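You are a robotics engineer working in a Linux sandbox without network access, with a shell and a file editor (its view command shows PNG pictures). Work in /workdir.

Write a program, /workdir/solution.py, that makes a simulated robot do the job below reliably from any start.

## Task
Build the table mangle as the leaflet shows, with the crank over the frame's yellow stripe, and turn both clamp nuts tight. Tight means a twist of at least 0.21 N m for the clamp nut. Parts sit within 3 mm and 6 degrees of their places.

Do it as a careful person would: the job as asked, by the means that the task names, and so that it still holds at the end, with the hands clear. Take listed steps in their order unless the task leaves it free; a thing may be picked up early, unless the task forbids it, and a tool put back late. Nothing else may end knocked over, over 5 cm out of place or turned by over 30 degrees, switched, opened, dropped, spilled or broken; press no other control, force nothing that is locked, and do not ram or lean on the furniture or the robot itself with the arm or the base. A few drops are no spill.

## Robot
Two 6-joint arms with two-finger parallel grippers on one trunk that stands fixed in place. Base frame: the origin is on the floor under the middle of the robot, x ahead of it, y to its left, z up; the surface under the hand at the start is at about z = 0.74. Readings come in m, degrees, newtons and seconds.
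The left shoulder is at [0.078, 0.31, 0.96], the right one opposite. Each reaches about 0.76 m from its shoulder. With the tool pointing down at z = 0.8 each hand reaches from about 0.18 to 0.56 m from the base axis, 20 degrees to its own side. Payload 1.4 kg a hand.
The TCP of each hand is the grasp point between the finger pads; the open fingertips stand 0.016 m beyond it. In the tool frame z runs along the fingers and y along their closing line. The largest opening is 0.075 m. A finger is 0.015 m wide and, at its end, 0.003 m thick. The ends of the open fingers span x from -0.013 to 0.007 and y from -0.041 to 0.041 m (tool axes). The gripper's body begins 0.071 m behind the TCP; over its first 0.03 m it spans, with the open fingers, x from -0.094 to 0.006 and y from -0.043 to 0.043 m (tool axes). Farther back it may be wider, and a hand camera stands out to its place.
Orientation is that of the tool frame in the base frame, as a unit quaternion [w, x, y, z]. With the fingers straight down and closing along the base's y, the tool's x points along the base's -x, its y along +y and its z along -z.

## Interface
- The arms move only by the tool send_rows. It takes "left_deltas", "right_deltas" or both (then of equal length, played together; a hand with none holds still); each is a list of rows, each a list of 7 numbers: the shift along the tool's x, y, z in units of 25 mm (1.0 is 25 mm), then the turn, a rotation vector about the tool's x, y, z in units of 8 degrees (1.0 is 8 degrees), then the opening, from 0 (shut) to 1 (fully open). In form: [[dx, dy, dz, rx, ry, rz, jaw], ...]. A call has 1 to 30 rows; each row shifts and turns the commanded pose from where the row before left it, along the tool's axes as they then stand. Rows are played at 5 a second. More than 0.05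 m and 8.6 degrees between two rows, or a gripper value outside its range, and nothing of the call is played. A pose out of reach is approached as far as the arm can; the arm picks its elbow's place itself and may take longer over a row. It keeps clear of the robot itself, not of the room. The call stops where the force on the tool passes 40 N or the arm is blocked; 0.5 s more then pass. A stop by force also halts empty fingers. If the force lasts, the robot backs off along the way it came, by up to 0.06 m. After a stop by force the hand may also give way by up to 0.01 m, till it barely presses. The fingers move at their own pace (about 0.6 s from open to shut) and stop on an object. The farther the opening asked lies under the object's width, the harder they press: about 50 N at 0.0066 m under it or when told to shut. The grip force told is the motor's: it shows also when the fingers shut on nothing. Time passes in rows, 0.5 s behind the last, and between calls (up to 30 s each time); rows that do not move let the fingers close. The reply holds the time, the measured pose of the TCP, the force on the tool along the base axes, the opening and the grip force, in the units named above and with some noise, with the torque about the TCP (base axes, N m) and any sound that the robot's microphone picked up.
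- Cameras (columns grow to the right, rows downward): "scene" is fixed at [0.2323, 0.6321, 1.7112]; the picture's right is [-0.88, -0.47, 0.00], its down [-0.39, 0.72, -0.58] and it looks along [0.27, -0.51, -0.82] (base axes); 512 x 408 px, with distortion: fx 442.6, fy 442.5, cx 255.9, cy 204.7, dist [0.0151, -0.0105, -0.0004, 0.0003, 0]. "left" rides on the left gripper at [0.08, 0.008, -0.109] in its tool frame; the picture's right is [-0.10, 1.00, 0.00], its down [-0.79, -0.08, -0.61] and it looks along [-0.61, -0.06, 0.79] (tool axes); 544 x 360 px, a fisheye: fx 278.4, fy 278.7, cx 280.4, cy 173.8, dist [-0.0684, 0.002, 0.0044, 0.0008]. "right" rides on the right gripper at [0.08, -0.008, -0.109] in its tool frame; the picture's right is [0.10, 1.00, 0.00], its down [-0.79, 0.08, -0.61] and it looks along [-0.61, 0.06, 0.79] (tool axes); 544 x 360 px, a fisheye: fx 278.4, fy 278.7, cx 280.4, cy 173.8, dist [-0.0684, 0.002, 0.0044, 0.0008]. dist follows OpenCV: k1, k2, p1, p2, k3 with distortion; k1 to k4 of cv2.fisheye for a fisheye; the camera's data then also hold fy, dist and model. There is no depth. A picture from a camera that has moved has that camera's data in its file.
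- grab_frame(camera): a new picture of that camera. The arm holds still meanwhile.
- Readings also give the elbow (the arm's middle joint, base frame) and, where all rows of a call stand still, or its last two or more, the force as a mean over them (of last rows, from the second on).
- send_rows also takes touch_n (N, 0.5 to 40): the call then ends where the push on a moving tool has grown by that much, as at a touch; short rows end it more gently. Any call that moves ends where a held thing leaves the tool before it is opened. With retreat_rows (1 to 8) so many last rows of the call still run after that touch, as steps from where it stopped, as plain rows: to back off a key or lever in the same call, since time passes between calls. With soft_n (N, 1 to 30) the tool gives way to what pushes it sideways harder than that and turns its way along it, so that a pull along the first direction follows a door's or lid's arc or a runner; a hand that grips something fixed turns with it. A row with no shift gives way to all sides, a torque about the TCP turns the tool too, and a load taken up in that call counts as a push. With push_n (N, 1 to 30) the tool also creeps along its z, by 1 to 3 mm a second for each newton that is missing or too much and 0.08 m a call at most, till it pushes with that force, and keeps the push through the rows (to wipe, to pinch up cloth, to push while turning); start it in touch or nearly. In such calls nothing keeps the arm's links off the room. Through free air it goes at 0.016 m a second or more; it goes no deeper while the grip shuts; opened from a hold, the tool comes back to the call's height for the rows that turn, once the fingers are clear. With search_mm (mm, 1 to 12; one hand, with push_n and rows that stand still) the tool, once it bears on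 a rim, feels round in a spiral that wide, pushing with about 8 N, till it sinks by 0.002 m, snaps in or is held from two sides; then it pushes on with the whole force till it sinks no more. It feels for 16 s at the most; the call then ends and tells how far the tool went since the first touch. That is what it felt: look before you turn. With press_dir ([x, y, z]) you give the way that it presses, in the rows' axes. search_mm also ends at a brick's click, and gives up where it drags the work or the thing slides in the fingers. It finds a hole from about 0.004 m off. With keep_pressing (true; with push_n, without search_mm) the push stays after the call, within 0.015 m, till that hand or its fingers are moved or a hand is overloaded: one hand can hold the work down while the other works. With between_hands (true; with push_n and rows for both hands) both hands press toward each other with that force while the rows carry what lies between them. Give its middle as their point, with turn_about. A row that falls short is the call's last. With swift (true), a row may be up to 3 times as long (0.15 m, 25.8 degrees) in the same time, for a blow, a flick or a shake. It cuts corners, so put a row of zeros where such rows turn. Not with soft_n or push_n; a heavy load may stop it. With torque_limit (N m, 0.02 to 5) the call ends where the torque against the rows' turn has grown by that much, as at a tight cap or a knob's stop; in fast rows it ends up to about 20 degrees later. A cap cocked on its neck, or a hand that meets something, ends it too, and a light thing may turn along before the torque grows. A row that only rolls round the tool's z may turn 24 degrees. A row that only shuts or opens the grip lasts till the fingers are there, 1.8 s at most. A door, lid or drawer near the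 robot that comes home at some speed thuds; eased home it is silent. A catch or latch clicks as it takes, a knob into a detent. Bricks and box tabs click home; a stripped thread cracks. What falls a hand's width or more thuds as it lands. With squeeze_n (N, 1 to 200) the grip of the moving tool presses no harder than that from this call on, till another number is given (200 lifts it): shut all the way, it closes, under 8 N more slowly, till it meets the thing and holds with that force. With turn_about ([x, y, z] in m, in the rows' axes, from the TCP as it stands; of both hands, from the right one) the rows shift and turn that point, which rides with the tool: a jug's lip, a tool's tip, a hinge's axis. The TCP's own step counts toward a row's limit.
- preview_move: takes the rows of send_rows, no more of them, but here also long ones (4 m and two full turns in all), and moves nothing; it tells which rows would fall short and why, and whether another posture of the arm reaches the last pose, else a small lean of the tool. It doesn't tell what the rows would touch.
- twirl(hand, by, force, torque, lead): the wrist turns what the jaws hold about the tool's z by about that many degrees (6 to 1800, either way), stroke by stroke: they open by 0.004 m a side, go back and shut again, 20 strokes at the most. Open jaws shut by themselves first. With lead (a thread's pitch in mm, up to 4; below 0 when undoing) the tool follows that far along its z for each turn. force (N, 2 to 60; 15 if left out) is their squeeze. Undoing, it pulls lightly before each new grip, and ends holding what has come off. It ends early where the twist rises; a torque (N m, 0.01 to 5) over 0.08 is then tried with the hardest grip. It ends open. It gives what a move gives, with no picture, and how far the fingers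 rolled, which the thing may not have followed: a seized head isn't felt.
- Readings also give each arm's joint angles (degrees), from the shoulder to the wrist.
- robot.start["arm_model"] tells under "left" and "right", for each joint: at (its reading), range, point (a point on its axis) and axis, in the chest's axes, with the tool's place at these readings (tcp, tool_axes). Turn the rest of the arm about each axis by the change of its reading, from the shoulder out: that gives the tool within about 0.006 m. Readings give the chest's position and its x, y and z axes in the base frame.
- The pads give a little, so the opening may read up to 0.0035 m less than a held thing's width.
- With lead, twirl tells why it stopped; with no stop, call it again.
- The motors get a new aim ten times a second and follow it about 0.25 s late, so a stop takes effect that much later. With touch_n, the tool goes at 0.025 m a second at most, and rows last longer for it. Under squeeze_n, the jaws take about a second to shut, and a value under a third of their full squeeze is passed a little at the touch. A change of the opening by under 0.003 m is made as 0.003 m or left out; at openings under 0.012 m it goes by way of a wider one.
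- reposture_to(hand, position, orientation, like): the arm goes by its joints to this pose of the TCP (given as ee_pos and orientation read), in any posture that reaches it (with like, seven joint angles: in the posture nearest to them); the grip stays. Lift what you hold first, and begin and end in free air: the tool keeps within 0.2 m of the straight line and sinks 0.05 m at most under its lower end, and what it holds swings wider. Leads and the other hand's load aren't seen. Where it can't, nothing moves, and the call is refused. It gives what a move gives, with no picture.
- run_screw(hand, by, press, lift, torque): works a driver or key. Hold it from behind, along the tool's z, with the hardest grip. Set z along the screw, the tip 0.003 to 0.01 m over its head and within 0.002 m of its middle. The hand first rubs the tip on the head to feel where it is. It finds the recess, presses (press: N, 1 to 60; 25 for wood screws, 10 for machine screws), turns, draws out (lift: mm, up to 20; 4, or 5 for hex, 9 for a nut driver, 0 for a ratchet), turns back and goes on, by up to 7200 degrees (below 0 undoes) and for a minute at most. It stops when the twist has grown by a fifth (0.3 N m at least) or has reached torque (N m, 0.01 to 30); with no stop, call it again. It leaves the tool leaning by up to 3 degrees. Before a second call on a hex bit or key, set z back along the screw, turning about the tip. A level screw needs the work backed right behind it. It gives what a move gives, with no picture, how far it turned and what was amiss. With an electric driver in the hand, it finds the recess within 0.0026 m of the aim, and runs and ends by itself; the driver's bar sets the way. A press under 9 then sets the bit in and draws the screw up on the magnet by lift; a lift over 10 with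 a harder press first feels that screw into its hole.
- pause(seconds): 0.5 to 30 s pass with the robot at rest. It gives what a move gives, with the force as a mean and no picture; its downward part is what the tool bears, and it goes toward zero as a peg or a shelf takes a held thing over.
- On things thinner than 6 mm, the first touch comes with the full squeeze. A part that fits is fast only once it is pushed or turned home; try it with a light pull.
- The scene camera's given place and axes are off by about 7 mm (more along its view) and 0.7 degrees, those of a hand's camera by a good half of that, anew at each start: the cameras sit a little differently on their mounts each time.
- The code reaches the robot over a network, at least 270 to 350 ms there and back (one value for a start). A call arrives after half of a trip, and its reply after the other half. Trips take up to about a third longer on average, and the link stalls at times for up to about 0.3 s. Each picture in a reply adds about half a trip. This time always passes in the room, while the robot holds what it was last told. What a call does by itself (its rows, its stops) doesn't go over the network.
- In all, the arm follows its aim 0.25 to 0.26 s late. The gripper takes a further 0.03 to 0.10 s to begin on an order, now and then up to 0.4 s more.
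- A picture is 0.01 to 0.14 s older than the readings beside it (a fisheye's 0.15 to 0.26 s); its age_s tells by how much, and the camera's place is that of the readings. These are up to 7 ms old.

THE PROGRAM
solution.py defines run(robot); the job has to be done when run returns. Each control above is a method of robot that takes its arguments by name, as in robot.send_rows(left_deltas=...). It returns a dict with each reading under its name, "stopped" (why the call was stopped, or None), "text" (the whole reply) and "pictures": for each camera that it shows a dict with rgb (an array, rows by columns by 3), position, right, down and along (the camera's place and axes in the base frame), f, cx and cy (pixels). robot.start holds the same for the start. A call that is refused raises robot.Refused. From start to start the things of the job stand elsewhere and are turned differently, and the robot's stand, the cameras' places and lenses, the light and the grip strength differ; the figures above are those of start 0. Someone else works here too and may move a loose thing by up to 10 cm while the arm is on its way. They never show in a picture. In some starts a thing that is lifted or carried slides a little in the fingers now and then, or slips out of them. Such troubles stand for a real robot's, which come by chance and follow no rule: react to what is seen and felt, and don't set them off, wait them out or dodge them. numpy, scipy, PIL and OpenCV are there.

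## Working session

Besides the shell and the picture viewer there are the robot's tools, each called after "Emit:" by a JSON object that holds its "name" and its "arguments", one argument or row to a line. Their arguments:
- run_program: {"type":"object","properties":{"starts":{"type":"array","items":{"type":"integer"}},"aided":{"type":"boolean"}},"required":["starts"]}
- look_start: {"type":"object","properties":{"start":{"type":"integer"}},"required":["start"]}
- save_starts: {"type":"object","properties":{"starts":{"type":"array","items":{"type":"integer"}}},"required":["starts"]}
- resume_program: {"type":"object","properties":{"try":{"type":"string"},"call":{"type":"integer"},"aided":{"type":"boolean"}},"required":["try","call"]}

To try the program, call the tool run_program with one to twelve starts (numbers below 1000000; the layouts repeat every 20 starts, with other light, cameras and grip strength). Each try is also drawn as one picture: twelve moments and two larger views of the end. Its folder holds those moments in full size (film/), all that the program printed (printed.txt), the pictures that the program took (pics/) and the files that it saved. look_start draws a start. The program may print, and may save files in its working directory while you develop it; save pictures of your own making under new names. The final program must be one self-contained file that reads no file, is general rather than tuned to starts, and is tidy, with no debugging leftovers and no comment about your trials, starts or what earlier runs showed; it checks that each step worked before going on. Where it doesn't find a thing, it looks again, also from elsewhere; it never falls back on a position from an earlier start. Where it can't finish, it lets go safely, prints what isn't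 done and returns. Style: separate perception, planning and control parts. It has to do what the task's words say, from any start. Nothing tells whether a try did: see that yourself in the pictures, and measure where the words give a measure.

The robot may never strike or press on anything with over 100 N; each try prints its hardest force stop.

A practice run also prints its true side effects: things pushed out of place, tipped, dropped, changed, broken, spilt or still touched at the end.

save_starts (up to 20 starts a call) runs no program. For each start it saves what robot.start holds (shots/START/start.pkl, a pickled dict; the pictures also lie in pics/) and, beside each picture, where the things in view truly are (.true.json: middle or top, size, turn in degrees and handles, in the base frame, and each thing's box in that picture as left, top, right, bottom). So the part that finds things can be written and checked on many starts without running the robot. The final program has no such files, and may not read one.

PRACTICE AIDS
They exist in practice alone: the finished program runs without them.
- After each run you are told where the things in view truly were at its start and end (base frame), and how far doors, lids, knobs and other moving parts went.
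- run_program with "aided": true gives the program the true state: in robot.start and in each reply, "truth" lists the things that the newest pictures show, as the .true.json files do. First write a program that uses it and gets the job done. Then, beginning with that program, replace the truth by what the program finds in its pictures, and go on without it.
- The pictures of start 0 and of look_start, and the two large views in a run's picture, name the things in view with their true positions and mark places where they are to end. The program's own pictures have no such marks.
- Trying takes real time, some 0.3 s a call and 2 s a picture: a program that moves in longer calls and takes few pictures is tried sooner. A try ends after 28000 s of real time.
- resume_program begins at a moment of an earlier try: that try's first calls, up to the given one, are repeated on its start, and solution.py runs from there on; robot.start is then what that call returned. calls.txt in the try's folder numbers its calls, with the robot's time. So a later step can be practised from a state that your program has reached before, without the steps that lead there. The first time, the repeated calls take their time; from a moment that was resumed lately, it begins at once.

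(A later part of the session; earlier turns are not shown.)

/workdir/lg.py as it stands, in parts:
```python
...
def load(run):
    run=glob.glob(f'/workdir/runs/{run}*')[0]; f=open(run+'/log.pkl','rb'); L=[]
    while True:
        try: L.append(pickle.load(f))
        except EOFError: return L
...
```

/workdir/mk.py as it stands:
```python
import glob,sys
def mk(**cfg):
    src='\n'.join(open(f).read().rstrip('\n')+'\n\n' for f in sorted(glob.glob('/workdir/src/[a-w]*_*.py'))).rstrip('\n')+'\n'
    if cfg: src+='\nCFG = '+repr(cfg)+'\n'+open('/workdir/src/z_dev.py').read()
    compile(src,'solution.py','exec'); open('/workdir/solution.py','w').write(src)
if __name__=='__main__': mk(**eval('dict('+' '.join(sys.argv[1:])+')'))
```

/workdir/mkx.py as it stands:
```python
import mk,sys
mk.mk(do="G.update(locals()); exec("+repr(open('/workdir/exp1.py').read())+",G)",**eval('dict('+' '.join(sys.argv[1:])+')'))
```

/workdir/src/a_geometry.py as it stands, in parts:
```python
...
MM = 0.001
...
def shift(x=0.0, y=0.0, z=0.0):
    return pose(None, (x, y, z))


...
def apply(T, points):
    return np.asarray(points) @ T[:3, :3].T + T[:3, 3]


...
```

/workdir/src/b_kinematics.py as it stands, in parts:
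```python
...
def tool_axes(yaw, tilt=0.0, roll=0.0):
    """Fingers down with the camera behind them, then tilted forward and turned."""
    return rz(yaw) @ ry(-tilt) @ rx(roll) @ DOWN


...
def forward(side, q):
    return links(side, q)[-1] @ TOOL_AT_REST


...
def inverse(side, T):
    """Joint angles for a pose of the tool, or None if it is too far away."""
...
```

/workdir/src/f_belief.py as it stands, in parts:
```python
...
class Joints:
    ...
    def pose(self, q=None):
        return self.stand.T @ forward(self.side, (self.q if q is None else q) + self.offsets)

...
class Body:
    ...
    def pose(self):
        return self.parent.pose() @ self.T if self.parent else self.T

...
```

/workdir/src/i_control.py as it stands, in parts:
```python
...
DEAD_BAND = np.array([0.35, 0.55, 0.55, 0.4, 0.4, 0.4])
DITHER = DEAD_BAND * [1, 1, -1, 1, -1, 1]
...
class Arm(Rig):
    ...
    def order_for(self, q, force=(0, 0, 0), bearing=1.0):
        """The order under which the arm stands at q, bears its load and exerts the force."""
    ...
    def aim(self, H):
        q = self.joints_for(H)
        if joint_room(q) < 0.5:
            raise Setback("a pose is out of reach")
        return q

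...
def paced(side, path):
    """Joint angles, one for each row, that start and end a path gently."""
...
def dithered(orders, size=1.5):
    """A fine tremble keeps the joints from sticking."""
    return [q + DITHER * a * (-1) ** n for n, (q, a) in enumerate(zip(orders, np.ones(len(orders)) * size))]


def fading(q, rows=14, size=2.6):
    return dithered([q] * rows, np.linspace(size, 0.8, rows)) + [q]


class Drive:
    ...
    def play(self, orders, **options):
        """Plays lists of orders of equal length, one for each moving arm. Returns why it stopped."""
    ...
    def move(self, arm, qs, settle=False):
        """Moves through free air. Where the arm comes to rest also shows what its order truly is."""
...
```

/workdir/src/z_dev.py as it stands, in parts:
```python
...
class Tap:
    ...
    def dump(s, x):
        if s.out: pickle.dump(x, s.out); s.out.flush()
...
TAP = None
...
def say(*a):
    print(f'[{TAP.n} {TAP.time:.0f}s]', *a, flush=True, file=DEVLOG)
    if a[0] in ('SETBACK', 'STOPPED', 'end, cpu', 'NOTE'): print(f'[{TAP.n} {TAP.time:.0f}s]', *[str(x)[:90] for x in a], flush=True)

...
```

Emit:
{"name": "resume_program", "arguments": {
  "try": "021_start0",
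  "call": 353,
  "aided": true
}}

```text
start 0: the program ran to its end; ended at 1473 s after 143 calls; force stops 0; side effects: wj nut0 is still touched; picture: runs/022_start0/film.png
truly, at the start (base frame, m): mangle frame middle [0.555, 0.059, 0.836], turned -93.0 degrees; crank roller middle [0.548, 0.279, 0.759], turned 8.0 degrees; pressure roller middle [0.503, 0.362, 0.766], turned 8.0 degrees; drip pan middle [0.616, 0.486, 0.75], turned 22.0 degrees; mangle top bar middle [0.573, -0.191, 0.766], turned 5.0 degrees; bearing block middle [0.343, 0.248, 0.753], turned 43.0 degrees; feed board middle [0.515, -0.384, 0.758], turned 12.0 degrees; rubber spring middle [0.488, -0.118, 0.748], turned -55.0 degrees; bearing block middle [0.359, 0.038, 0.753], turned -136.0 degrees; feed board middle [0.499, -0.311, 0.758], turned 12.0 degrees; rubber spring middle [0.426, 0.033, 0.748], turned 116.0 degrees; clamp nut middle [0.371, -0.098, 0.747], turned -85.0 degrees; clamp nut middle [0.327, -0.163, 0.747], turned -124.0 degrees; ribbed board middle [0.497, -0.301, 0.747], turned -78.0 degrees; roller rest middle [0.508, 0.327, 0.754], turned -82.0 degrees
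truly, at the end (base frame, m): mangle frame middle [0.431, 0.034, 0.836], turned -89.0 degrees; crank roller middle [0.415, 0.002, 0.81], turned -89.0 degrees; pressure roller middle [0.431, 0.035, 0.86], turned -89.0 degrees; drip pan middle [0.43, 0.035, 0.762], turned -89.0 degrees; mangle top bar middle [0.432, 0.034, 0.922], turned 91.0 degrees; bearing block middle [0.433, -0.075, 0.885], turned 91.0 degrees; feed board middle [0.563, 0.049, 0.744], turned 78.0 degrees; bearing block middle [0.429, 0.144, 0.885], turned -89.0 degrees; feed board middle [0.374, 0.033, 0.826], turned 91.0 degrees; clamp nut middle [0.406, 0.143, 0.942], turned -64.0 degrees; clamp nut middle [0.325, -0.524, 0.747], turned 169.0 degrees; roller rest middle [0.508, 0.327, 0.754], turned -82.0 degrees
[496 1471s] end, cpu 8
```

```bash
cd /workdir; cut -c1-170 runs/022_start0/dev.txt | grep -v "TEXT" | sed 's/feed board/B/' | head -90
```

```text
[353 1043s] ===== fit_part B
[353 1043s] take right B
[357 1056s]   spot r B True sc 0.79 n 186 su 2.7 err [ 0.9 -0.5  0.3] fr [-0.4  0.7 -0.6]
[359 1064s]   jaws right 43.0 F 49.8
[360 1066s] insert right
[363 1080s] turn_to left B
[365 1084s]   spot r B True sc 0.63 n 177 su 0.7 err [-1.  -0.4 -0.4] fr [-0.2  0.6 -0.6]
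[366 1084s]   spot l frame True sc 0.52 n 510 su 2.1 / sc 0.52 n 507 su 1.3 err [-0.4  0.3 -0.6] fr [-0.4  0.3 -0.6]
[366 1084s]   spot l B True sc 0.60 n 199 su 2.2 err [-1.1 -0.8 -0.1] fr [-0.3  0.3 -0.6]
[370 1101s]   align 4 calls, miss [-1.3 -0.  -1.4] [-1.1 -0.  -0.4]
[371 1101s]   spot r B True sc 0.61 n 177 su 0.5 err [-0.5 -0.6  0.1] fr [-0.4  0.4 -0.6]
[372 1101s]   spot l frame True sc 0.53 n 472 su 1.7 / sc 0.53 n 472 su 1.1 err [-0.4  0.4 -0.7] fr [-0.4  0.4 -0.7]
[372 1101s]   spot l B True sc 0.65 n 198 su 0.9 err [-0.6 -0.6 -0. ] fr [-0.4  0.4 -0.7]
[373 1106s]   align 1 calls, miss [ 1.1 -0.2 -0.2] [ 0.8 -0.3  0.5]
[374 1106s]   spot r B True sc 0.62 n 177 su 0.5 err [-0.1 -1.2  0. ] fr [-0.4  0.4 -0.7]
[375 1106s]   spot l frame True sc 0.54 n 472 su 0.9 / sc 0.53 n 475 su 0.9 err [-0.4  0.4 -0.7] fr [-0.4  0.4 -0.7]
[375 1106s]   spot l B True sc 0.61 n 197 su 1.1 err [-0.2 -1.   0.1] fr [-0.4  0.4 -0.7]
[377 1116s]   align 2 calls, miss [-1.   0.7  0.4] [-0.   0.7 -0.2]
[378 1120s]   align 1 calls, miss [-0.   0.6  1.5] [0.3 0.6 1.2]
[379 1124s]   slide_in False [ 2.7  0.7 14.9] [ 2.2  0.7 13. ]
[382 1136s]   align 3 calls, miss [-0.5  0.1 -1. ] [-0.9  0.1 -1. ]
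[383 1139s]   slide_in False [ 0.4  0.9 10.2] [-0.   0.9  8.9]
[384 1143s]   align 1 calls, miss [-0.3  0.6 -0.4] [-0.1  0.6 -1. ]
[385 1147s]   slide_in False [ 1.7 -0.2 13.8] [ 2.6 -0.2 13.2]
[389 1163s]   align 4 calls, miss [ 0.1 -0.5  0.1] [ 0.8 -0.4 -0.5]
[390 1166s]   slide_in False [ 1.6  0.4 13.6] [ 2.5  0.5 13. ]
[391 1170s]   align 1 calls, miss [ 0.6 -0.2  0.5] [ 0.  -0.2  0.8]
[392 1174s]   slide_in False [ 1.4  1.2 14.5] [ 1.1  1.3 12.7]
[393 1179s] turn_to left B
[395 1183s]   spot r B True sc 0.62 n 178 su 1.1 err [-0.6 -0.6 -0.8] fr [-0.4  0.4 -0.7]
[396 1183s]   spot l B True sc 0.45 n 129 su 2.1 / sc 0.45 n 127 su 0.6 err [-0.2  0.5 -1.2] fr [-0.   0.4 -0.7]
[400 1201s]   align 4 calls, miss [-0.6  1.8  1.3] [-0.2  1.8  0.9]
[401 1201s]   spot r B True sc 0.64 n 179 su 0.8 err [-0.7  0.7 -1.2] fr [-0.   0.4 -0.7]
[402 1201s]   spot l B True sc 0.47 n 123 su 0.8 / sc 0.47 n 124 su 0.4 err [-0.6  0.8 -1.1] fr [ 0.   0.3 -0.7]
[403 1206s]   align 1 calls, miss [ 0.4  0.5 -0.4] [ 0.1  0.5 -1. ]
[404 1206s]   spot r B True sc 0.67 n 178 su 0.6 err [ 0.8  0.  -1.2] fr [ 0.   0.3 -0.7]
[405 1206s]   spot l B True sc 0.43 n 131 su 1.8 / sc 0.45 n 124 su 0.4 err [ 0.6  0.4 -1.4] fr [ 0.   0.2 -0.7]
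[407 1215s]   align 2 calls, miss [ 0.5 -0.3  0.9] [ 0.2 -0.3  0.9]
[408 1219s]   slide_in False [ 2.3  2.8 13.9] [ 3.1  2.8 12.1]
[409 1223s]   align 1 calls, miss [-0.8  0.5 -1.4] [-0.2  0.6 -1.2]
[411 1230s]   slide_in True [1.6 0.9 3.8] [1.6 0.9 2.1]
[412 1230s]   spot r B True sc 0.65 n 179 su 0.4 err [ 0.8  0.5 -1.1] fr [ 0.   0.2 -0.7]
[413 1230s]   spot l B True sc 0.58 n 122 su 1.1 err [ 0.2  0.7 -1.2] fr [ 0.1  0.2 -0.7]
[413 1230s]   offset [0.8 2.3] ends [-0.5  0.6  2.3] [-0.5  0.6  1.7]
[413 1230s] let_go right frame
[415 1235s]   jaws right 49.0 F 0.0
[417 1236s]   spot l B True sc 0.58 n 140 su 1.7 err [-0.4  2.   1.4] fr [ 0.1  0.2 -0.8]
[417 1236s] ===== fit_part top bar
[417 1236s] take right top bar
[421 1251s]   spot r frame True sc 0.62 n 103 su 3.4 mo [-3.3  1.1 -1.5 -0.2  0.   0. ] err [ 0.4  0.9 -0.9] fr [ 0.4  0.9 -0.9]
[421 1251s]   spot r top bar True sc 0.83 n 144 su 3.9 mo [ 0.2 -2.1  1.5 -0.2 -0.2  0. ] / sc 0.83 n 146 su 0.9 err [ 0.8 -0.3  0.1] fr [-0.2  1.9 -1. ]
[424 1265s]   align 2 calls, miss [0.5 0.6 0.7]
[425 1266s]   jaws right 13.8 F 49.9
[426 1268s] insert right
[429 1281s] turn_to left top bar
[431 1285s]   spot r top bar True sc 0.70 n 181 su 1.0 err [-0.   2.3 -0.1] fr [-0.2  1.9 -1. ]
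[432 1285s]   spot l top bar True sc 0.67 n 280 su 1.4 err [ 0.4  1.6 -1. ] fr [-0.2  1.7 -1. ]
[436 1302s]   align 4 calls, miss [-1.6 -0.1 -1.9] [-0.5 -0.  -1.9]
[437 1302s]   spot r top bar True sc 0.68 n 181 su 0.3 err [ 0.1  1.8 -0.3] fr [-0.2  1.7 -1. ]
[438 1302s]   spot l top bar True sc 0.67 n 279 su 1.1 err [ 0.3  1.5 -0.7] fr [-0.2  1.7 -1. ]
[440 1311s]   align 2 calls, miss [-1.  -0.5  0.1] [-1.1 -0.5  0.3]
[441 1311s]   spot r top bar True sc 0.68 n 182 su 0.2 err [ 1.   1.1 -0.6] fr [-0.2  1.7 -1. ]
[442 1311s]   spot l top bar True sc 0.65 n 282 su 1.0 err [ 0.7  1.4 -0.6] fr [-0.2  1.7 -1. ]
[443 1316s]   slide_in False [ 4.6  2.5 26.9] [ 3.1  2.5 24.4]
[445 1324s]   align 2 calls, miss [0.7 0.5 1.3] [1.  0.5 0.8]
[446 1328s]   slide_in False [ 3.8  3.3 27.1] [ 2.9  3.3 23.9]
[448 1336s]   align 2 calls, miss [-0.3 -0.3  1.3] [-0.2 -0.3  1.1]
[449 1340s]   slide_in False [ 3.1  3.7 27.2] [ 3.2  3.7 23.8]
[450 1344s]   align 1 calls, miss [ 0.3 -0.1 -2.3] [ 0.2 -0.2 -2.1]
[451 1348s]   slide_in False [-0.6  0.9 21.8] [ 0.5  0.9 21.4]
[452 1352s]   align 1 calls, miss [0.1 0.2 3. ] [0.2 0.2 2.9]
[453 1356s]   slide_in False [ 3.   2.8 27.4] [ 2.7  2.9 23.9]
[454 1360s] turn_to left top bar
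[456 1363s]   spot r top bar True sc 0.71 n 181 su 1.2 err [-0.1  2.1  0.3] fr [-0.2  1.7 -1. ]
[457 1363s]   spot l top bar True sc 0.58 n 204 su 1.9 err [0.2 0.9 0.4] fr [-0.   1.9 -1. ]
[458 1368s]   align 1 calls, miss [0.1 0.  1.1] [0.1 0.  0.5]
[459 1368s]   spot r top bar True sc 0.69 n 183 su 0.3 err [ 1.1 -0.3 -0.2] fr [-0.   1.9 -1. ]
[460 1368s]   spot l top bar True sc 0.61 n 210 su 1.2 err [ 1.1 -0.3 -0.6] fr [ 0.   1.9 -1. ]
[461 1373s]   align 1 calls, miss [-0.5 -0.1 -0.9] [-0.8 -0.1 -0.6]
[462 1373s]   spot r top bar True sc 0.69 n 182 su 0.2 err [ 0.6  0.4 -0.6] fr [ 0.   1.9 -1. ]
[463 1373s]   spot l top bar True sc 0.63 n 210 su 0.7 err [ 0.7  0.4 -0.8] fr [ 0.1  1.9 -1. ]
[464 1378s]   align 1 calls, miss [-0.3 -0.2  1. ] [-0.1 -0.2  1.1]
[465 1382s]   slide_in False [ 2.   2.  26.3] [ 2.2  2.1 24.4]
[466 1386s]   align 1 calls, miss [0.4 0.1 0.8] [1.  0.1 0.6]
[467 1390s]   slide_in False [ 2.5  0.8 26.5] [ 2.   0.8 23.6]
[469 1398s]   align 2 calls, miss [0.  0.4 1.8] [0.  0.4 1.6]
[470 1402s]   slide_in False [ 2.8  2.8 26.9] [ 3.1  2.9 24. ]
[472 1410s]   align 2 calls, miss [-0.3  1.3  0.4] [0.1 1.3 0.4]
[474 1419s]   slide_in True [-0.2  0.8  1.9] [-0.3  0.8  0.8]
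[475 1419s]   spot r top bar True sc 0.69 n 171 su 0.6 err [ 1.   0.9 -0.9] fr [ 0.1  1.9 -1. ]
```

```bash
cd /workdir && cut -c1-170 runs/022_start0/dev.txt | grep -v "TEXT" | sed 's/feed board/B/' | tail -n +91; python - <<'E'
from lg import *
L=load('022'); last=None
for i,(name,kw,r) in enumerate(L):
    b=[(t['centre'],t['yaw'],t['tilt']) for t in r.get('truth') or [] if t['name']=='feed board' and t['centre'][0]>.46 and abs(t['centre'][1])<.1]
    if b and b!=last: print(i+353,b); last=b
E
```

```text
[476 1419s]   spot l top bar True sc 0.52 n 179 su 2.3 / sc 0.64 n 172 su 0.5 mo [-1.  -0.5 -1.  -2.2  0.1 -0.2] err [ 1.   0.  -1.9] fr [ 0.   1.8 -1. ]
[476 1419s]   offset [ 2.3 -0.4] ends [ 1.7  1.6 -0.8] [ 1.7  1.2 -0.4]
[476 1419s] let_go right frame
[478 1424s]   jaws right 18.7 F 0.1
[480 1425s]   spot l top bar True sc 0.63 n 192 su 1.9 err [-0.3  0.5 -1. ] fr [ 0.   1.8 -1. ]
[480 1425s] take left clamp nut
[484 1439s]   spot l clamp nut True sc 0.52 n 116 su 0.9 / sc 0.53 n 117 su 0.5 err [1.  0.9 0.4] fr [ 0.   1.8 -1. ]
[486 1448s]   jaws left 28.3 F 14.8
[490 1462s] turn_to right clamp nut
[492 1466s]   spot l clamp nut True sc 0.52 n 102 su 1.1 / sc 0.56 n 101 su 0.4 err [ 1.8  0.6 -2.2] fr [-0.3  1.6 -1. ]
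[493 1466s]   spot r clamp nut True sc 0.79 n 22 su 2.2 err [ 0.2  1.7 -0.6] fr [-0.4  1.6 -1. ]
[494 1471s]   align 1 calls, miss [-0.1  0.4 -0.6] [-0.1  0.4 -0.6]
[495 1471s]   spot l frame True sc 0.61 n 350 su 3.9 mo [-1.2  1.2  0.  -0.   0.   0.2] / sc 0.61 n 350 su 0.3 err [-0.3  1.8 -1. ] fr [-0.3  1.8 -1. ]
[495 1471s]   spot l clamp nut True sc 0.46 n 103 su 0.8 / sc 0.54 n 102 su 0.3 mo [ 0.7  0.3 -0.7 -0.8  1.2 -0. ] err [-0.1  2.1 -0.2] fr [-0.3  1.8 -1. ]
[496 1471s]   spot r clamp nut True sc 0.66 n 23 su 0.8 err [-0.  2.  0.] fr [-0.4  1.7 -1. ]
[496 1471s] ===== nut over
[496 1471s] end, cpu 8
353 [([0.563, 0.049, 0.744], 78.0, 0)]
```

View /workdir/runs/022_start0/film.png

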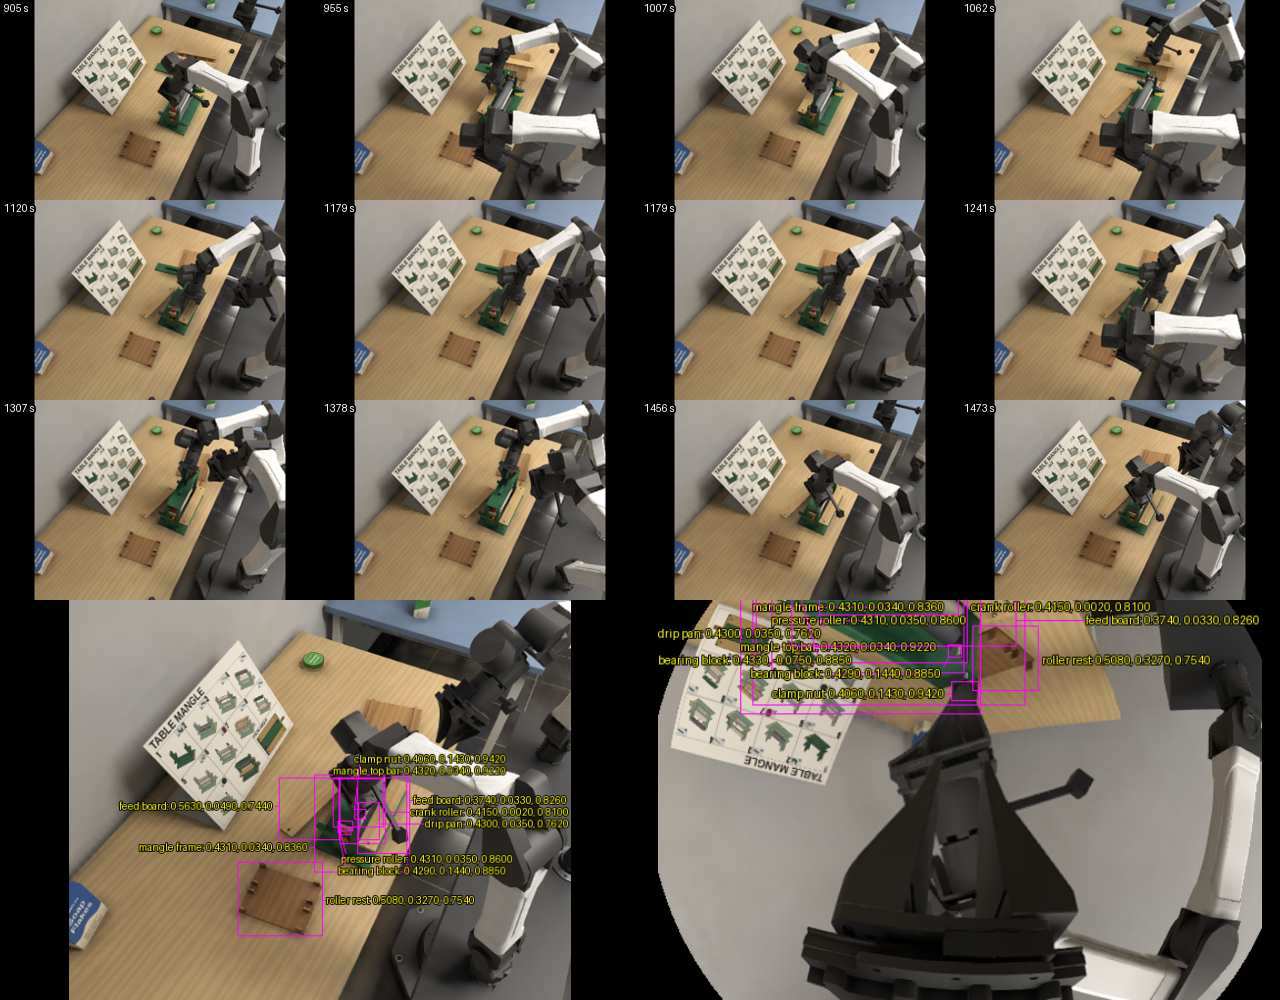

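```bash
cd /workdir && cat > exp1.py <<'E'
arm=job.arms[1]; D=job.drive; REC=[]
def rec(tag): REC.append((tag,arm.order.copy(),arm.joints.q.copy(),TAP.time))
def go(qs,tag): D.play({arm:list(qs)}); rec(tag)
H=pose(tool_axes(80,15),(0.41,-0.03,1.02))
D.play({arm:paced(arm.side,[arm.joints.q,inverse('right',H)])}); q0=arm.order.copy(); rec('start')
for sign,n in ((1,8),(-1,14),(1,12),(-1,6)):
    for _ in range(n): go([arm.order+sign*0.25]*2,'hyst')
for _ in range(3): go([arm.order]*8,'wait')
def line(z0,z1,n): return [inverse('right',shift(z=z*MM)@H) for z in np.linspace(z0,z1,n+1)[1:]]
for size in (0,1.5,3):
    go(line(0,20,4)+fading(line(0,20,4)[-1]),'top')
    for z in range(20,-4,-4): go(dithered(line(z,z-4,4),size)+line(z,z-4,1),f'down{size}')
for rep in range(2):
  for size,rows,hold in ((2,10,1),(3,10,1),(4,14,1),(1.5,12,2),(2,16,2)):
    go([q0+np.array([1,-2,2,2,-2,2])*(1-2*rep)]*2,'off')
    go([q0+DITHER*a*(-1)**(n//hold) for n,a in enumerate(np.repeat(np.linspace(size,0.5,rows//hold),hold))]+[q0],f'fade{size},{rows},{hold}')
pickle.dump(REC,open('rec.pkl','wb'))
E
python mkx.py "log=1"
```

```text
(no output)
```

Emit:
{"name": "run_program", "arguments": {
  "starts": [0,5],
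  "aided": true
}}

```text
start 0: the program ran to its end; ended at 59 s after 44 calls; force stops 0; side effects: none; picture: runs/023_start0/film.png
truly, at the start (base frame, m): mangle frame middle [0.555, 0.059, 0.836], turned -93.0 degrees; crank roller middle [0.548, 0.279, 0.759], turned 8.0 degrees; pressure roller middle [0.503, 0.362, 0.766], turned 8.0 degrees; drip pan middle [0.616, 0.486, 0.75], turned 22.0 degrees; mangle top bar middle [0.573, -0.191, 0.766], turned 5.0 degrees; bearing block middle [0.343, 0.248, 0.753], turned 43.0 degrees; feed board middle [0.515, -0.384, 0.758], turned 12.0 degrees; rubber spring middle [0.488, -0.118, 0.748], turned -55.0 degrees; bearing block middle [0.359, 0.038, 0.753], turned -136.0 degrees; feed board middle [0.499, -0.311, 0.758], turned 12.0 degrees; rubber spring middle [0.426, 0.033, 0.748], turned 116.0 degrees; clamp nut middle [0.371, -0.098, 0.747], turned -85.0 degrees; clamp nut middle [0.327, -0.163, 0.747], turned -124.0 degrees; ribbed board middle [0.497, -0.301, 0.747], turned -78.0 degrees; roller rest middle [0.508, 0.327, 0.754], turned -82.0 degrees
truly, at the end (base frame, m): mangle frame middle [0.555, 0.059, 0.836], turned -93.0 degrees; crank roller middle [0.548, 0.279, 0.759], turned 8.0 degrees; pressure roller middle [0.503, 0.362, 0.766], turned 8.0 degrees; drip pan middle [0.616, 0.486, 0.75], turned 22.0 degrees; mangle top bar middle [0.573, -0.191, 0.766], turned 5.0 degrees; bearing block middle [0.343, 0.248, 0.753], turned 43.0 degrees; feed board middle [0.515, -0.384, 0.758], turned 12.0 degrees; rubber spring middle [0.488, -0.118, 0.748], turned -55.0 degrees; bearing block middle [0.359, 0.038, 0.753], turned -136.0 degrees; feed board middle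 [0.499, -0.311, 0.758], turned 12.0 degrees; rubber spring middle [0.426, 0.033, 0.748], turned 116.0 degrees; clamp nut middle [0.371, -0.098, 0.747], turned -85.0 degrees; clamp nut middle [0.327, -0.163, 0.747], turned -124.0 degrees; roller rest middle [0.508, 0.327, 0.754], turned -82.0 degrees; ribbed board middle [0.497, -0.301, 0.747], turned -78.0 degrees
<module>:11 
fading:1426 return dithered([q] * rows, np.linspace(size, 0.8, rows)) + [q]
dithered:1422 return [q + DITHER * a * (-1) ** n for n, (q, a) in enumerate(zip(orders, np.ones(len(orde TypeError("unsupported operand type(s) for +: 'NoneType' and 'float'")
[44 59s] end, cpu 1

start 5: the program ran to its end; ended at 59 s after 44 calls; force stops 0; side effects: none; picture: runs/023_start5/film.png
truly, at the start (base frame, m): mangle frame middle [0.516, -0.036, 0.836], turned -87.0 degrees; crank roller middle [0.475, 0.178, 0.759], turned 3.0 degrees; pressure roller middle [0.437, 0.264, 0.766], turned 3.0 degrees; drip pan middle [0.491, 0.427, 0.75], turned 41.0 degrees; mangle top bar middle [0.485, -0.244, 0.767], turned 176.0 degrees; bearing block middle [0.309, 0.082, 0.753], turned 46.0 degrees; feed board middle [0.567, -0.445, 0.758], turned -2.0 degrees; rubber spring middle [0.288, 0.183, 0.748], turned 129.0 degrees; bearing block middle [0.369, -0.04, 0.753], turned -92.0 degrees; feed board middle [0.569, -0.37, 0.758], turned -2.0 degrees; rubber spring middle [0.382, -0.111, 0.748], turned 63.0 degrees; clamp nut middle [0.32, -0.192, 0.747], turned -20.0 degrees; clamp nut middle [0.314, -0.124, 0.747], turned -176.0 degrees; roller rest middle [0.439, 0.229, 0.754], turned -87.0 degrees; ribbed board middle [0.57, -0.36, 0.747], turned -92.0 degrees
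truly, at the end (base frame, m): mangle frame middle [0.516, -0.036, 0.836], turned -87.0 degrees; crank roller middle [0.475, 0.178, 0.759], turned 3.0 degrees; pressure roller middle [0.437, 0.264, 0.766], turned 3.0 degrees; drip pan middle [0.491, 0.427, 0.75], turned 41.0 degrees; mangle top bar middle [0.485, -0.244, 0.767], turned 176.0 degrees; bearing block middle [0.309, 0.082, 0.753], turned 46.0 degrees; feed board middle [0.567, -0.445, 0.758], turned -2.0 degrees; rubber spring middle [0.288, 0.183, 0.748], turned 129.0 degrees; bearing block middle [0.369, -0.04, 0.753], turned -92.0 degrees; feed board middle [0.569, -0.37, 0.758], turned -2.0 degrees; rubber spring middle [0.382, -0.111, 0.748], turned 63.0 degrees; clamp nut middle [0.32, -0.192, 0.747], turned -20.0 degrees; clamp nut middle [0.314, -0.124, 0.747], turned -176.0 degrees; roller rest middle [0.439, 0.229, 0.754], turned -87.0 degrees; leaflet middle [0.792, -0.093, 0.873], turned -94.0 degrees; ribbed board middle [0.57, -0.36, 0.747], turned -92.0 degrees
<module>:11 
fading:1426 return dithered([q] * rows, np.linspace(size, 0.8, rows)) + [q]
dithered:1422 return [q + DITHER * a * (-1) ** n for n, (q, a) in enumerate(zip(orders, np.ones(len(orde TypeError("unsupported operand type(s) for +: 'NoneType' and 'float'")
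[44 58s] end, cpu 1
```

```bash
cd /workdir; python - <<'E'
from lg import *
for f in sorted(glob.glob('runs/023*/rec.pkl')):
    print(f)
    for k,(tag,o,q,t) in enumerate(pickle.load(open(f,'rb'))):
        if 'start5' in f and tag in('off','wait') or tag=='off' or tag=='hyst' and k%2: continue
        print(tag,(o-q).round(2),((forward('right',q)-forward('right',o))[:3,3]*1e3).round(1))
E
```

```text
(no output)
```

```bash
cd /workdir && sed -i 's/(0.41,-0.03,1.02)/(0.36,-0.05,1.01)/' exp1.py && python mkx.py "log=1"
```

```text
(no output)
```

Emit:
{"name": "run_program", "arguments": {
  "starts": [0,5]
}}

```text
start 0: the program ran to its end; ended at 153 s after 85 calls; force stops 0; side effects: none; picture: runs/024_start0/film.png
truly, at the start (base frame, m): mangle frame middle [0.555, 0.059, 0.836], turned -93.0 degrees; crank roller middle [0.548, 0.279, 0.759], turned 8.0 degrees; pressure roller middle [0.503, 0.362, 0.766], turned 8.0 degrees; drip pan middle [0.616, 0.486, 0.75], turned 22.0 degrees; mangle top bar middle [0.573, -0.191, 0.766], turned 5.0 degrees; bearing block middle [0.343, 0.248, 0.753], turned 43.0 degrees; feed board middle [0.515, -0.384, 0.758], turned 12.0 degrees; rubber spring middle [0.488, -0.118, 0.748], turned -55.0 degrees; bearing block middle [0.359, 0.038, 0.753], turned -136.0 degrees; feed board middle [0.499, -0.311, 0.758], turned 12.0 degrees; rubber spring middle [0.426, 0.033, 0.748], turned 116.0 degrees; clamp nut middle [0.371, -0.098, 0.747], turned -85.0 degrees; clamp nut middle [0.327, -0.163, 0.747], turned -124.0 degrees; ribbed board middle [0.497, -0.301, 0.747], turned -78.0 degrees; roller rest middle [0.508, 0.327, 0.754], turned -82.0 degrees
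truly, at the end (base frame, m): mangle frame middle [0.555, 0.059, 0.836], turned -93.0 degrees; crank roller middle [0.548, 0.279, 0.759], turned 8.0 degrees; pressure roller middle [0.503, 0.362, 0.766], turned 8.0 degrees; drip pan middle [0.616, 0.486, 0.75], turned 22.0 degrees; mangle top bar middle [0.573, -0.191, 0.766], turned 5.0 degrees; bearing block middle [0.343, 0.248, 0.753], turned 43.0 degrees; feed board middle [0.515, -0.384, 0.758], turned 12.0 degrees; rubber spring middle [0.488, -0.118, 0.748], turned -55.0 degrees; bearing block middle [0.359, 0.038, 0.753], turned -136.0 degrees; feed board middle [0.499, -0.311, 0.758], turned 12.0 degrees; rubber spring middle [0.426, 0.033, 0.748], turned 116.0 degrees; clamp nut middle [0.371, -0.098, 0.747], turned -85.0 degrees; clamp nut middle [0.327, -0.163, 0.747], turned -124.0 degrees; roller rest middle [0.508, 0.327, 0.754], turned -82.0 degrees; ribbed board middle [0.497, -0.301, 0.747], turned -78.0 degrees
[85 153s] end, cpu 1

start 5: the program ran to its end; ended at 146 s after 85 calls; force stops 0; side effects: none; picture: runs/024_start5/film.png
truly, at the start (base frame, m): mangle frame middle [0.516, -0.036, 0.836], turned -87.0 degrees; crank roller middle [0.475, 0.178, 0.759], turned 3.0 degrees; pressure roller middle [0.437, 0.264, 0.766], turned 3.0 degrees; drip pan middle [0.491, 0.427, 0.75], turned 41.0 degrees; mangle top bar middle [0.485, -0.244, 0.767], turned 176.0 degrees; bearing block middle [0.309, 0.082, 0.753], turned 46.0 degrees; feed board middle [0.567, -0.445, 0.758], turned -2.0 degrees; rubber spring middle [0.288, 0.183, 0.748], turned 129.0 degrees; bearing block middle [0.369, -0.04, 0.753], turned -92.0 degrees; feed board middle [0.569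, -0.37, 0.758], turned -2.0 degrees; rubber spring middle [0.382, -0.111, 0.748], turned 63.0 degrees; clamp nut middle [0.32, -0.192, 0.747], turned -20.0 degrees; clamp nut middle [0.314, -0.124, 0.747], turned -176.0 degrees; roller rest middle [0.439, 0.229, 0.754], turned -87.0 degrees; ribbed board middle [0.57, -0.36, 0.747], turned -92.0 degrees
truly, at the end (base frame, m): mangle frame middle [0.516, -0.036, 0.836], turned -87.0 degrees; crank roller middle [0.475, 0.178, 0.759], turned 3.0 degrees; pressure roller middle [0.437, 0.264, 0.766], turned 3.0 degrees; drip pan middle [0.491, 0.427, 0.75], turned 41.0 degrees; mangle top bar middle [0.485, -0.244, 0.767], turned 176.0 degrees; bearing block middle [0.309, 0.082, 0.753], turned 46.0 degrees; feed board middle [0.567, -0.445, 0.758], turned -2.0 degrees; rubber spring middle [0.288, 0.183, 0.748], turned 129.0 degrees; bearing block middle [0.369, -0.04, 0.753], turned -92.0 degrees; feed board middle [0.569, -0.37, 0.758], turned -2.0 degrees; rubber spring middle [0.382, -0.111, 0.748], turned 63.0 degrees; clamp nut middle [0.32, -0.192, 0.747], turned -20.0 degrees; clamp nut middle [0.314, -0.124, 0.747], turned -176.0 degrees; roller rest middle [0.439, 0.229, 0.754], turned -87.0 degrees; ribbed board middle [0.57, -0.36, 0.747], turned -92.0 degrees; leaflet middle [0.792, -0.093, 0.873], turned -94.0 degrees
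[85 146s] end, cpu 1
```

```bash
cd /workdir; python - <<'E'
from lg import *
for f in sorted(glob.glob('runs/024*/rec.pkl')):
    print(f)
    for k,(tag,o,q,t) in enumerate(pickle.load(open(f,'rb'))):
        if 'start5' in f and tag in('off','wait') or tag=='off' or tag=='hyst' and k%2: continue
        print(tag,(o-q).round(2),((forward('right',q)-forward('right',o))[:3,3]*1e3).round(1))
E
```

```text
runs/024_start0/rec.pkl
start [ 0.33  0.72 -0.68 -0.14  0.36  0.59] [-1.  -4.7  1.5]
hyst [ 0.31  0.69 -0.18  0.16  0.36  0.12] [ 1.6 -2.7  3.7]
hyst [ 0.13  0.81 -0.27  0.66  0.33  0.52] [ 1.8 -0.5  4. ]
hyst [0.12 0.44 0.34 0.07 0.49 0.48] [ 2.  -0.8  4.3]
hyst [0.12 0.66 0.23 0.31 0.53 0.49] [ 2.6 -0.5  5. ]
hyst [-0.15 -0.08 -0.18 -0.3  -0.23 -0.16] [-2.4 -0.  -1.2]
hyst [-0.45 -0.42 -0.81 -0.11 -0.49 -0.23] [-5.1  1.3 -6.2]
hyst [-0.54 -0.52 -0.97 -0.09 -0.4  -0.24] [-5.5  1.4 -7.6]
hyst [-0.46 -0.58 -0.25 -0.06 -0.32 -0.1 ] [-3.   2.7 -4.9]
hyst [-0.23 -0.79 -0.65 -0.31 -0.53 -0.4 ] [-3.8  0.6 -8.2]
hyst [-0.19 -0.65 -0.95 -0.28 -0.59 -0.54] [-4.3  0.  -8.8]
hyst [-0.11 -0.32 -1.19  0.1  -0.65 -0.51] [-3.6  0.2 -7.8]
hyst [ 0.04 -0.01 -0.38  0.51 -0.11  0.01] [ 0.7  0.6 -1.6]
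hyst [0.26 0.48 0.03 0.29 0.17 0.25] [ 1.9 -1.2  3.4]
hyst [0.17 0.61 0.13 0.43 0.48 0.45] [ 2.6 -0.8  4.7]
hyst [ 0.18  0.98 -0.35  0.77  0.51  0.39] [ 2.5 -1.2  4.9]
hyst [ 0.11  0.7  -0.11  0.6   0.44  0.37] [ 2.3 -0.4  4. ]
hyst [ 0.23  0.93 -0.42  0.66  0.24  0.34] [ 1.8 -1.1  4.1]
hyst [-0.18  0.47 -0.98  0.19 -0.14  0.06] [-3.3 -0.7 -1.3]
hyst [-0.12 -0.16 -0.56 -0.21 -0.67 -0.33] [-3.6  0.3 -3.5]
hyst [-0.27 -0.71 -0.45 -0.47 -0.37 -0.44] [-3.8  0.3 -6.7]
wait [-0.25 -0.63 -0.53 -0.35 -0.37 -0.36] [-3.6  0.3 -6.5]
wait [-0.24 -0.66 -0.44 -0.41 -0.37 -0.37] [-3.5  0.3 -6.3]
wait [-0.23 -0.68 -0.37 -0.45 -0.37 -0.38] [-3.4  0.3 -6.2]
top [-0.07  0.14 -0.68  0.56 -0.12  0.07] [-0.4  0.8 -2. ]
down0 [-0.02 -0.16  0.18 -0.24 -0.12  0.08] [-0.6  0.2 -0.3]
down0 [ 0.01 -0.49  0.05 -0.13 -0.13  0.01] [-0.1  0.3 -3. ]
down0 [-0.02 -0.64 -0.01 -0.03 -0.12  0.04] [ 0.   0.7 -4.2]
down0 [ 0.   -0.88  0.67 -0.47 -0.13  0.02] [ 0.5  0.9 -2.8]
down0 [-0.02 -0.79  0.12 -0.13 -0.11  0.1 ] [ 0.   0.7 -4.6]
down0 [-0.06 -0.55 -0.23  0.11 -0.1   0.15] [-0.5  0.6 -4.6]
top [ 0.1   0.44 -1.55  0.77 -0.12  0.11] [-1.3 -1.4 -3.9]
down1.5 [-0.05  0.26 -1.21  0.84 -0.11  0.12] [-0.8  0.3 -3.5]
down1.5 [ 0.08  0.11 -0.53  0.31 -0.    0.13] [-0.1 -0.7 -1.6]
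down1.5 [ 0.03 -0.04 -0.79  0.5  -0.11  0.18] [-0.5 -0.1 -3.7]
down1.5 [-0.08  0.11 -1.09  0.66 -0.11  0.12] [-1.3  0.1 -4.1]
down1.5 [ 0.03  0.03 -0.88  0.53 -0.35  0.13] [-1.2  0.2 -3.7]
down1.5 [-0.04  0.03 -0.84  0.49 -0.21  0.26] [-1.4  0.2 -3.5]
top [-0.    0.43 -0.95  0.63 -0.13 -0.07] [-0.7 -0.1 -1.3]
down3 [ 0.28  0.11 -0.69  0.32 -0.27 -0.05] [ 0.1 -1.4 -2.3]
down3 [ 0.16  0.35 -1.3   0.84 -0.24  0.17] [-0.5 -0.8 -3.4]
down3 [ 0.1   0.27 -1.16  1.02 -0.34  0.26] [-0.1  0.5 -3.2]
down3 [ 0.07  0.22 -0.91  0.6  -0.1   0.32] [-0.6 -0.5 -2.6]
down3 [-0.04  0.5  -1.14  0.57 -0.07  0.52] [-2.1 -0.7 -1.8]
down3 [ 0.13  0.42 -1.2   0.66 -0.25  0.04] [-1.2 -1.1 -2.6]
fade2,10,1 [-0.07  0.36 -0.68  0.2  -0.25 -0.18] [-2.  -0.2 -0.7]
fade3,10,1 [-0.01  0.44 -0.95  0.53 -0.13  0.01] [-1.3 -0.5 -1.4]
fade4,14,1 [ 0.06  0.03 -0.62  0.11 -0.04 -0.2 ] [-0.9 -1.3 -2.6]
fade1.5,12,2 [ 0.08  0.2  -0.43  0.22 -0.02 -0.01] [-0.2 -0.8 -0.6]
fade2,16,2 [ 0.1  -0.1  -0.44  0.2  -0.12  0.11] [-0.3 -0.6 -2.6]
fade2,10,1 [-0.   -0.11 -0.85  0.39 -0.12  0.03] [-1.1 -0.4 -4.5]
fade3,10,1 [ 0.07 -0.23 -0.73  0.48 -0.03 -0.14] [ 0.2 -0.5 -4.7]
fade4,14,1 [ 0.09  0.32 -1.03  0.45 -0.16 -0.2 ] [-1.1 -1.3 -2.5]
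fade1.5,12,2 [ 0.15 -0.02 -0.77  0.19 -0.14 -0.05] [-0.9 -1.6 -3.6]
fade2,16,2 [ 0.12 -0.21 -0.46  0.19 -0.03 -0.09] [ 0.1 -0.9 -3.4]
runs/024_start5/rec.pkl
start [ 5.5   3.64 -5.88  0.28  2.17 10.96] [  0.2 -44.5  -3.4]
hyst [ 5.97  4.11 -5.31  0.74  2.68 11.48] [  5.6 -45.8   2.3]
hyst [ 6.5   4.6  -4.78  1.21  3.04 11.81] [ 11.  -47.    7.8]
hyst [ 6.99  5.05 -4.18  1.67  3.55 12.32] [ 16.6 -48.   13.3]
hyst [ 7.52  5.51 -3.58  2.11  4.04 12.79] [ 22.4 -49.2  18.6]
hyst [ 7.19  4.99 -3.94  1.68  3.88 12.26] [ 18.7 -49.4  14. ]
hyst [ 7.07  4.7  -4.15  1.67  3.85 11.76] [ 17.7 -49.7  11.2]
hyst [ 6.81  4.33 -4.83  1.33  3.22 11.29] [ 12.9 -49.4   5.8]
hyst [ 6.32  3.8  -5.27  0.8   2.72 10.78] [  7.6 -47.9   0.3]
hyst [ 5.83  3.27 -5.68  0.24  2.22 10.27] [  2.4 -46.3  -5.2]
hyst [ 5.35  2.75 -6.11 -0.32  1.71  9.75] [ -2.7 -44.7 -10.8]
hyst [ 4.78  2.35 -6.7  -0.7   1.34  9.31] [ -7.8 -42.7 -16.6]
hyst [ 5.    2.74 -6.09 -0.3   1.76  9.85] [ -3.8 -42.8 -10.8]
hyst [ 5.15  3.18 -5.78  0.03  1.78 10.14] [ -1.6 -42.3  -6.2]
hyst [ 5.63  3.73 -5.36  0.57  2.29 10.66] [  3.5 -43.9  -0.6]
hyst [ 6.12  4.25 -4.92  1.1   2.79 11.17] [  8.8 -45.4   4.9]
hyst [ 6.59  4.76 -4.46  1.62  3.29 11.6 ] [ 14.1 -46.6  10.2]
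hyst [ 7.11  5.24 -4.03  2.09  3.67 12.08] [ 19.2 -47.8  15.2]
hyst [ 6.88  4.77 -4.42  1.44  3.38 11.7 ] [ 14.7 -48.7  10.4]
hyst [ 6.59  4.18 -4.64  0.94  3.35 11.28] [ 11.6 -49.    5.7]
hyst [ 6.22  3.67 -4.83  0.37  2.84 10.76] [  7.3 -47.8   1.4]
top [  6.32   5.28 -11.77   5.93   2.84  10.78] [  7.9 -48.1 -18.1]
down0 [  6.26   4.81 -10.27   5.35   3.1   10.84] [ 10.2 -47.  -14.6]
down0 [  6.26   4.86 -10.52   5.43   3.09  10.83] [  9.3 -47.6 -15.6]
down0 [  6.25   4.63 -10.13   5.28   3.09  10.84] [  9.6 -47.3 -15.5]
down0 [  6.25   4.64 -10.23   5.36   3.09  10.84] [  9.2 -47.6 -16. ]
down0 [ 6.26  4.45 -9.96  5.18  3.09 10.83] [  9.1 -47.7 -16.2]
down0 [  6.29   4.52 -10.1    5.35   3.09  10.81] [  9.  -48.  -16.5]
top [  5.95   5.24 -11.42   6.13   3.89  10.3 ] [ 10.4 -47.7 -16.7]
down1.5 [  5.94   4.77 -10.85   5.8    3.9   10.45] [ 10.6 -47.4 -17.3]
down1.5 [  5.91   4.57 -10.66   5.71   3.89  10.42] [ 10.4 -47.3 -17.9]
down1.5 [  6.11   4.72 -10.74   5.62   3.98  10.37] [ 10.2 -49.3 -17.6]
down1.5 [  5.96   4.58 -10.26   5.53   4.02  10.53] [ 10.4 -48.  -16.5]
down1.5 [  5.98   4.38 -10.02   5.37   3.9   10.52] [ 10.2 -47.9 -16.8]
down1.5 [  6.08   4.35 -10.08   5.34   3.87  10.41] [  9.9 -48.9 -17.4]
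top [  5.84   5.24 -11.76   6.27   3.91  10.5 ] [  9.4 -47.4 -18.2]
down3 [  5.97   5.27 -11.27   6.1    3.69  10.67] [  9.7 -47.3 -16.1]
down3 [  5.99   5.38 -11.21   5.91   3.8   10.63] [  9.  -48.4 -15.4]
down3 [  5.95   5.03 -10.9    5.61   3.67  10.57] [  8.3 -48.1 -16.4]
down3 [  5.88   4.94 -10.68   5.94   3.81  10.49] [  9.8 -47.1 -16.1]
down3 [  6.04   4.81 -10.4    5.44   3.79  10.63] [  9.  -48.7 -15.9]
down3 [  6.06   4.81 -10.55   5.59   3.77  10.45] [  8.8 -49.1 -16.7]
fade2,10,1 [  5.89   4.82 -10.27   5.3    3.9   10.36] [  8.7 -48.3 -15.3]
fade3,10,1 [  5.88   4.45 -10.11   5.39   3.89  10.36] [  9.7 -47.6 -16.8]
fade4,14,1 [  5.97   4.36 -10.     5.37   3.9   10.53] [ 10.2 -47.8 -16.8]
fade1.5,12,2 [  5.96   4.44 -10.17   5.22   4.    10.41] [  9.3 -48.8 -17.1]
fade2,16,2 [  5.95   4.4  -10.26   5.47   3.99  10.38] [  9.9 -48.3 -17.7]
fade2,10,1 [  6.03   4.32 -10.09   5.27   3.99  10.45] [ 10.  -48.8 -17.5]
fade3,10,1 [  6.12   4.35 -10.     5.24   3.86  10.28] [ 10.4 -48.9 -16.9]
fade4,14,1 [  6.08   4.41 -10.     5.09   3.73  10.26] [  9.5 -48.8 -16.6]
fade1.5,12,2 [  6.08   4.69 -10.49   5.29   3.86  10.31] [  8.7 -49.7 -17.1]
fade2,16,2 [ 5.98  4.5  -9.91  5.01  3.98 10.24] [  9.5 -48.9 -15.6]
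```

```bash
cd /workdir && grep -h TEXT runs/024_start5/dev.txt | head -3 | cut -c1-400; cat > exp1.py <<'E'
arm=job.arms[1]; D=job.drive; rng=np.random.default_rng(1); P=np.array([[.11,0,0],[-.11,0,0]])
arm.jaw=.04
def step(H,share,rows=2):
    q=arm.joints.q; d=arm.aim(H)-q; way=np.sign(d)*(np.abs(d)>0.035)
    lead=arm.order-arm.order_for(q); lead=np.where((way!=0)&(way*lead<share*DEAD_BAND),way*share*DEAD_BAND,lead)
    first=q+lead; last=q+d*np.abs(way)+lead
    D.play({arm:list(np.linspace(first,last,rows)) if rows>2 else [last]*rows})
    m=(apply(arm.hand.pose(),P)-apply(H,P))*1e3
    return np.linalg.norm(m[:,:2],axis=1).max(),m[:,2].mean()
D.move(arm,paced(arm.side,[arm.joints.q,inverse('right',pose(tool_axes(30,10),(0.3,-0.2,1.0)))]),True)
for share in (0.5,0.8,1.0):
  for rep in range(3):
    H=pose(tool_axes(rng.uniform(40,85),rng.uniform(15,25)),(rng.uniform(.33,.36),rng.uniform(-.1,-.03),.98))
    D.move(arm,paced(arm.side,[arm.joints.q,arm.aim(shift(z=.008)@H)]),True)
    m=(apply(arm.hand.pose(),P)-apply(H,P))*1e3; out=[(np.linalg.norm(m[:,:2],axis=1).max(),m[:,2].mean()-8)]
    for z in (5,3,1.5,0,0,0): out.append(step(shift(z=z*MM)@H,share))
    out.append(step(shift(z=-3*MM)@H,share,4)); out.append(step(shift(z=-9*MM)@H,share,5))
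    say('R',share,' '.join(f'{a:.1f}/{b:.1f}' for a,b in out))
E
python mkx.py "log=1"
```

```text
[1 3s] TEXT right hand out of reach, approached as far as the arm can: row 13 (row 13: the arm would meet the other arm; short by 0.011 m and 4.0 degrees)
[2 4s] TEXT right hand out of reach, approached as far as the arm can: row 1 (row 1: the arm would meet the other arm; short by 0.004 m and 1.0 degrees)
[3 5s] TEXT right hand out of reach, approached as far as the arm can: row 1 (row 1: the arm would meet the other arm; short by 0.004 m and 1.0 degrees)
```

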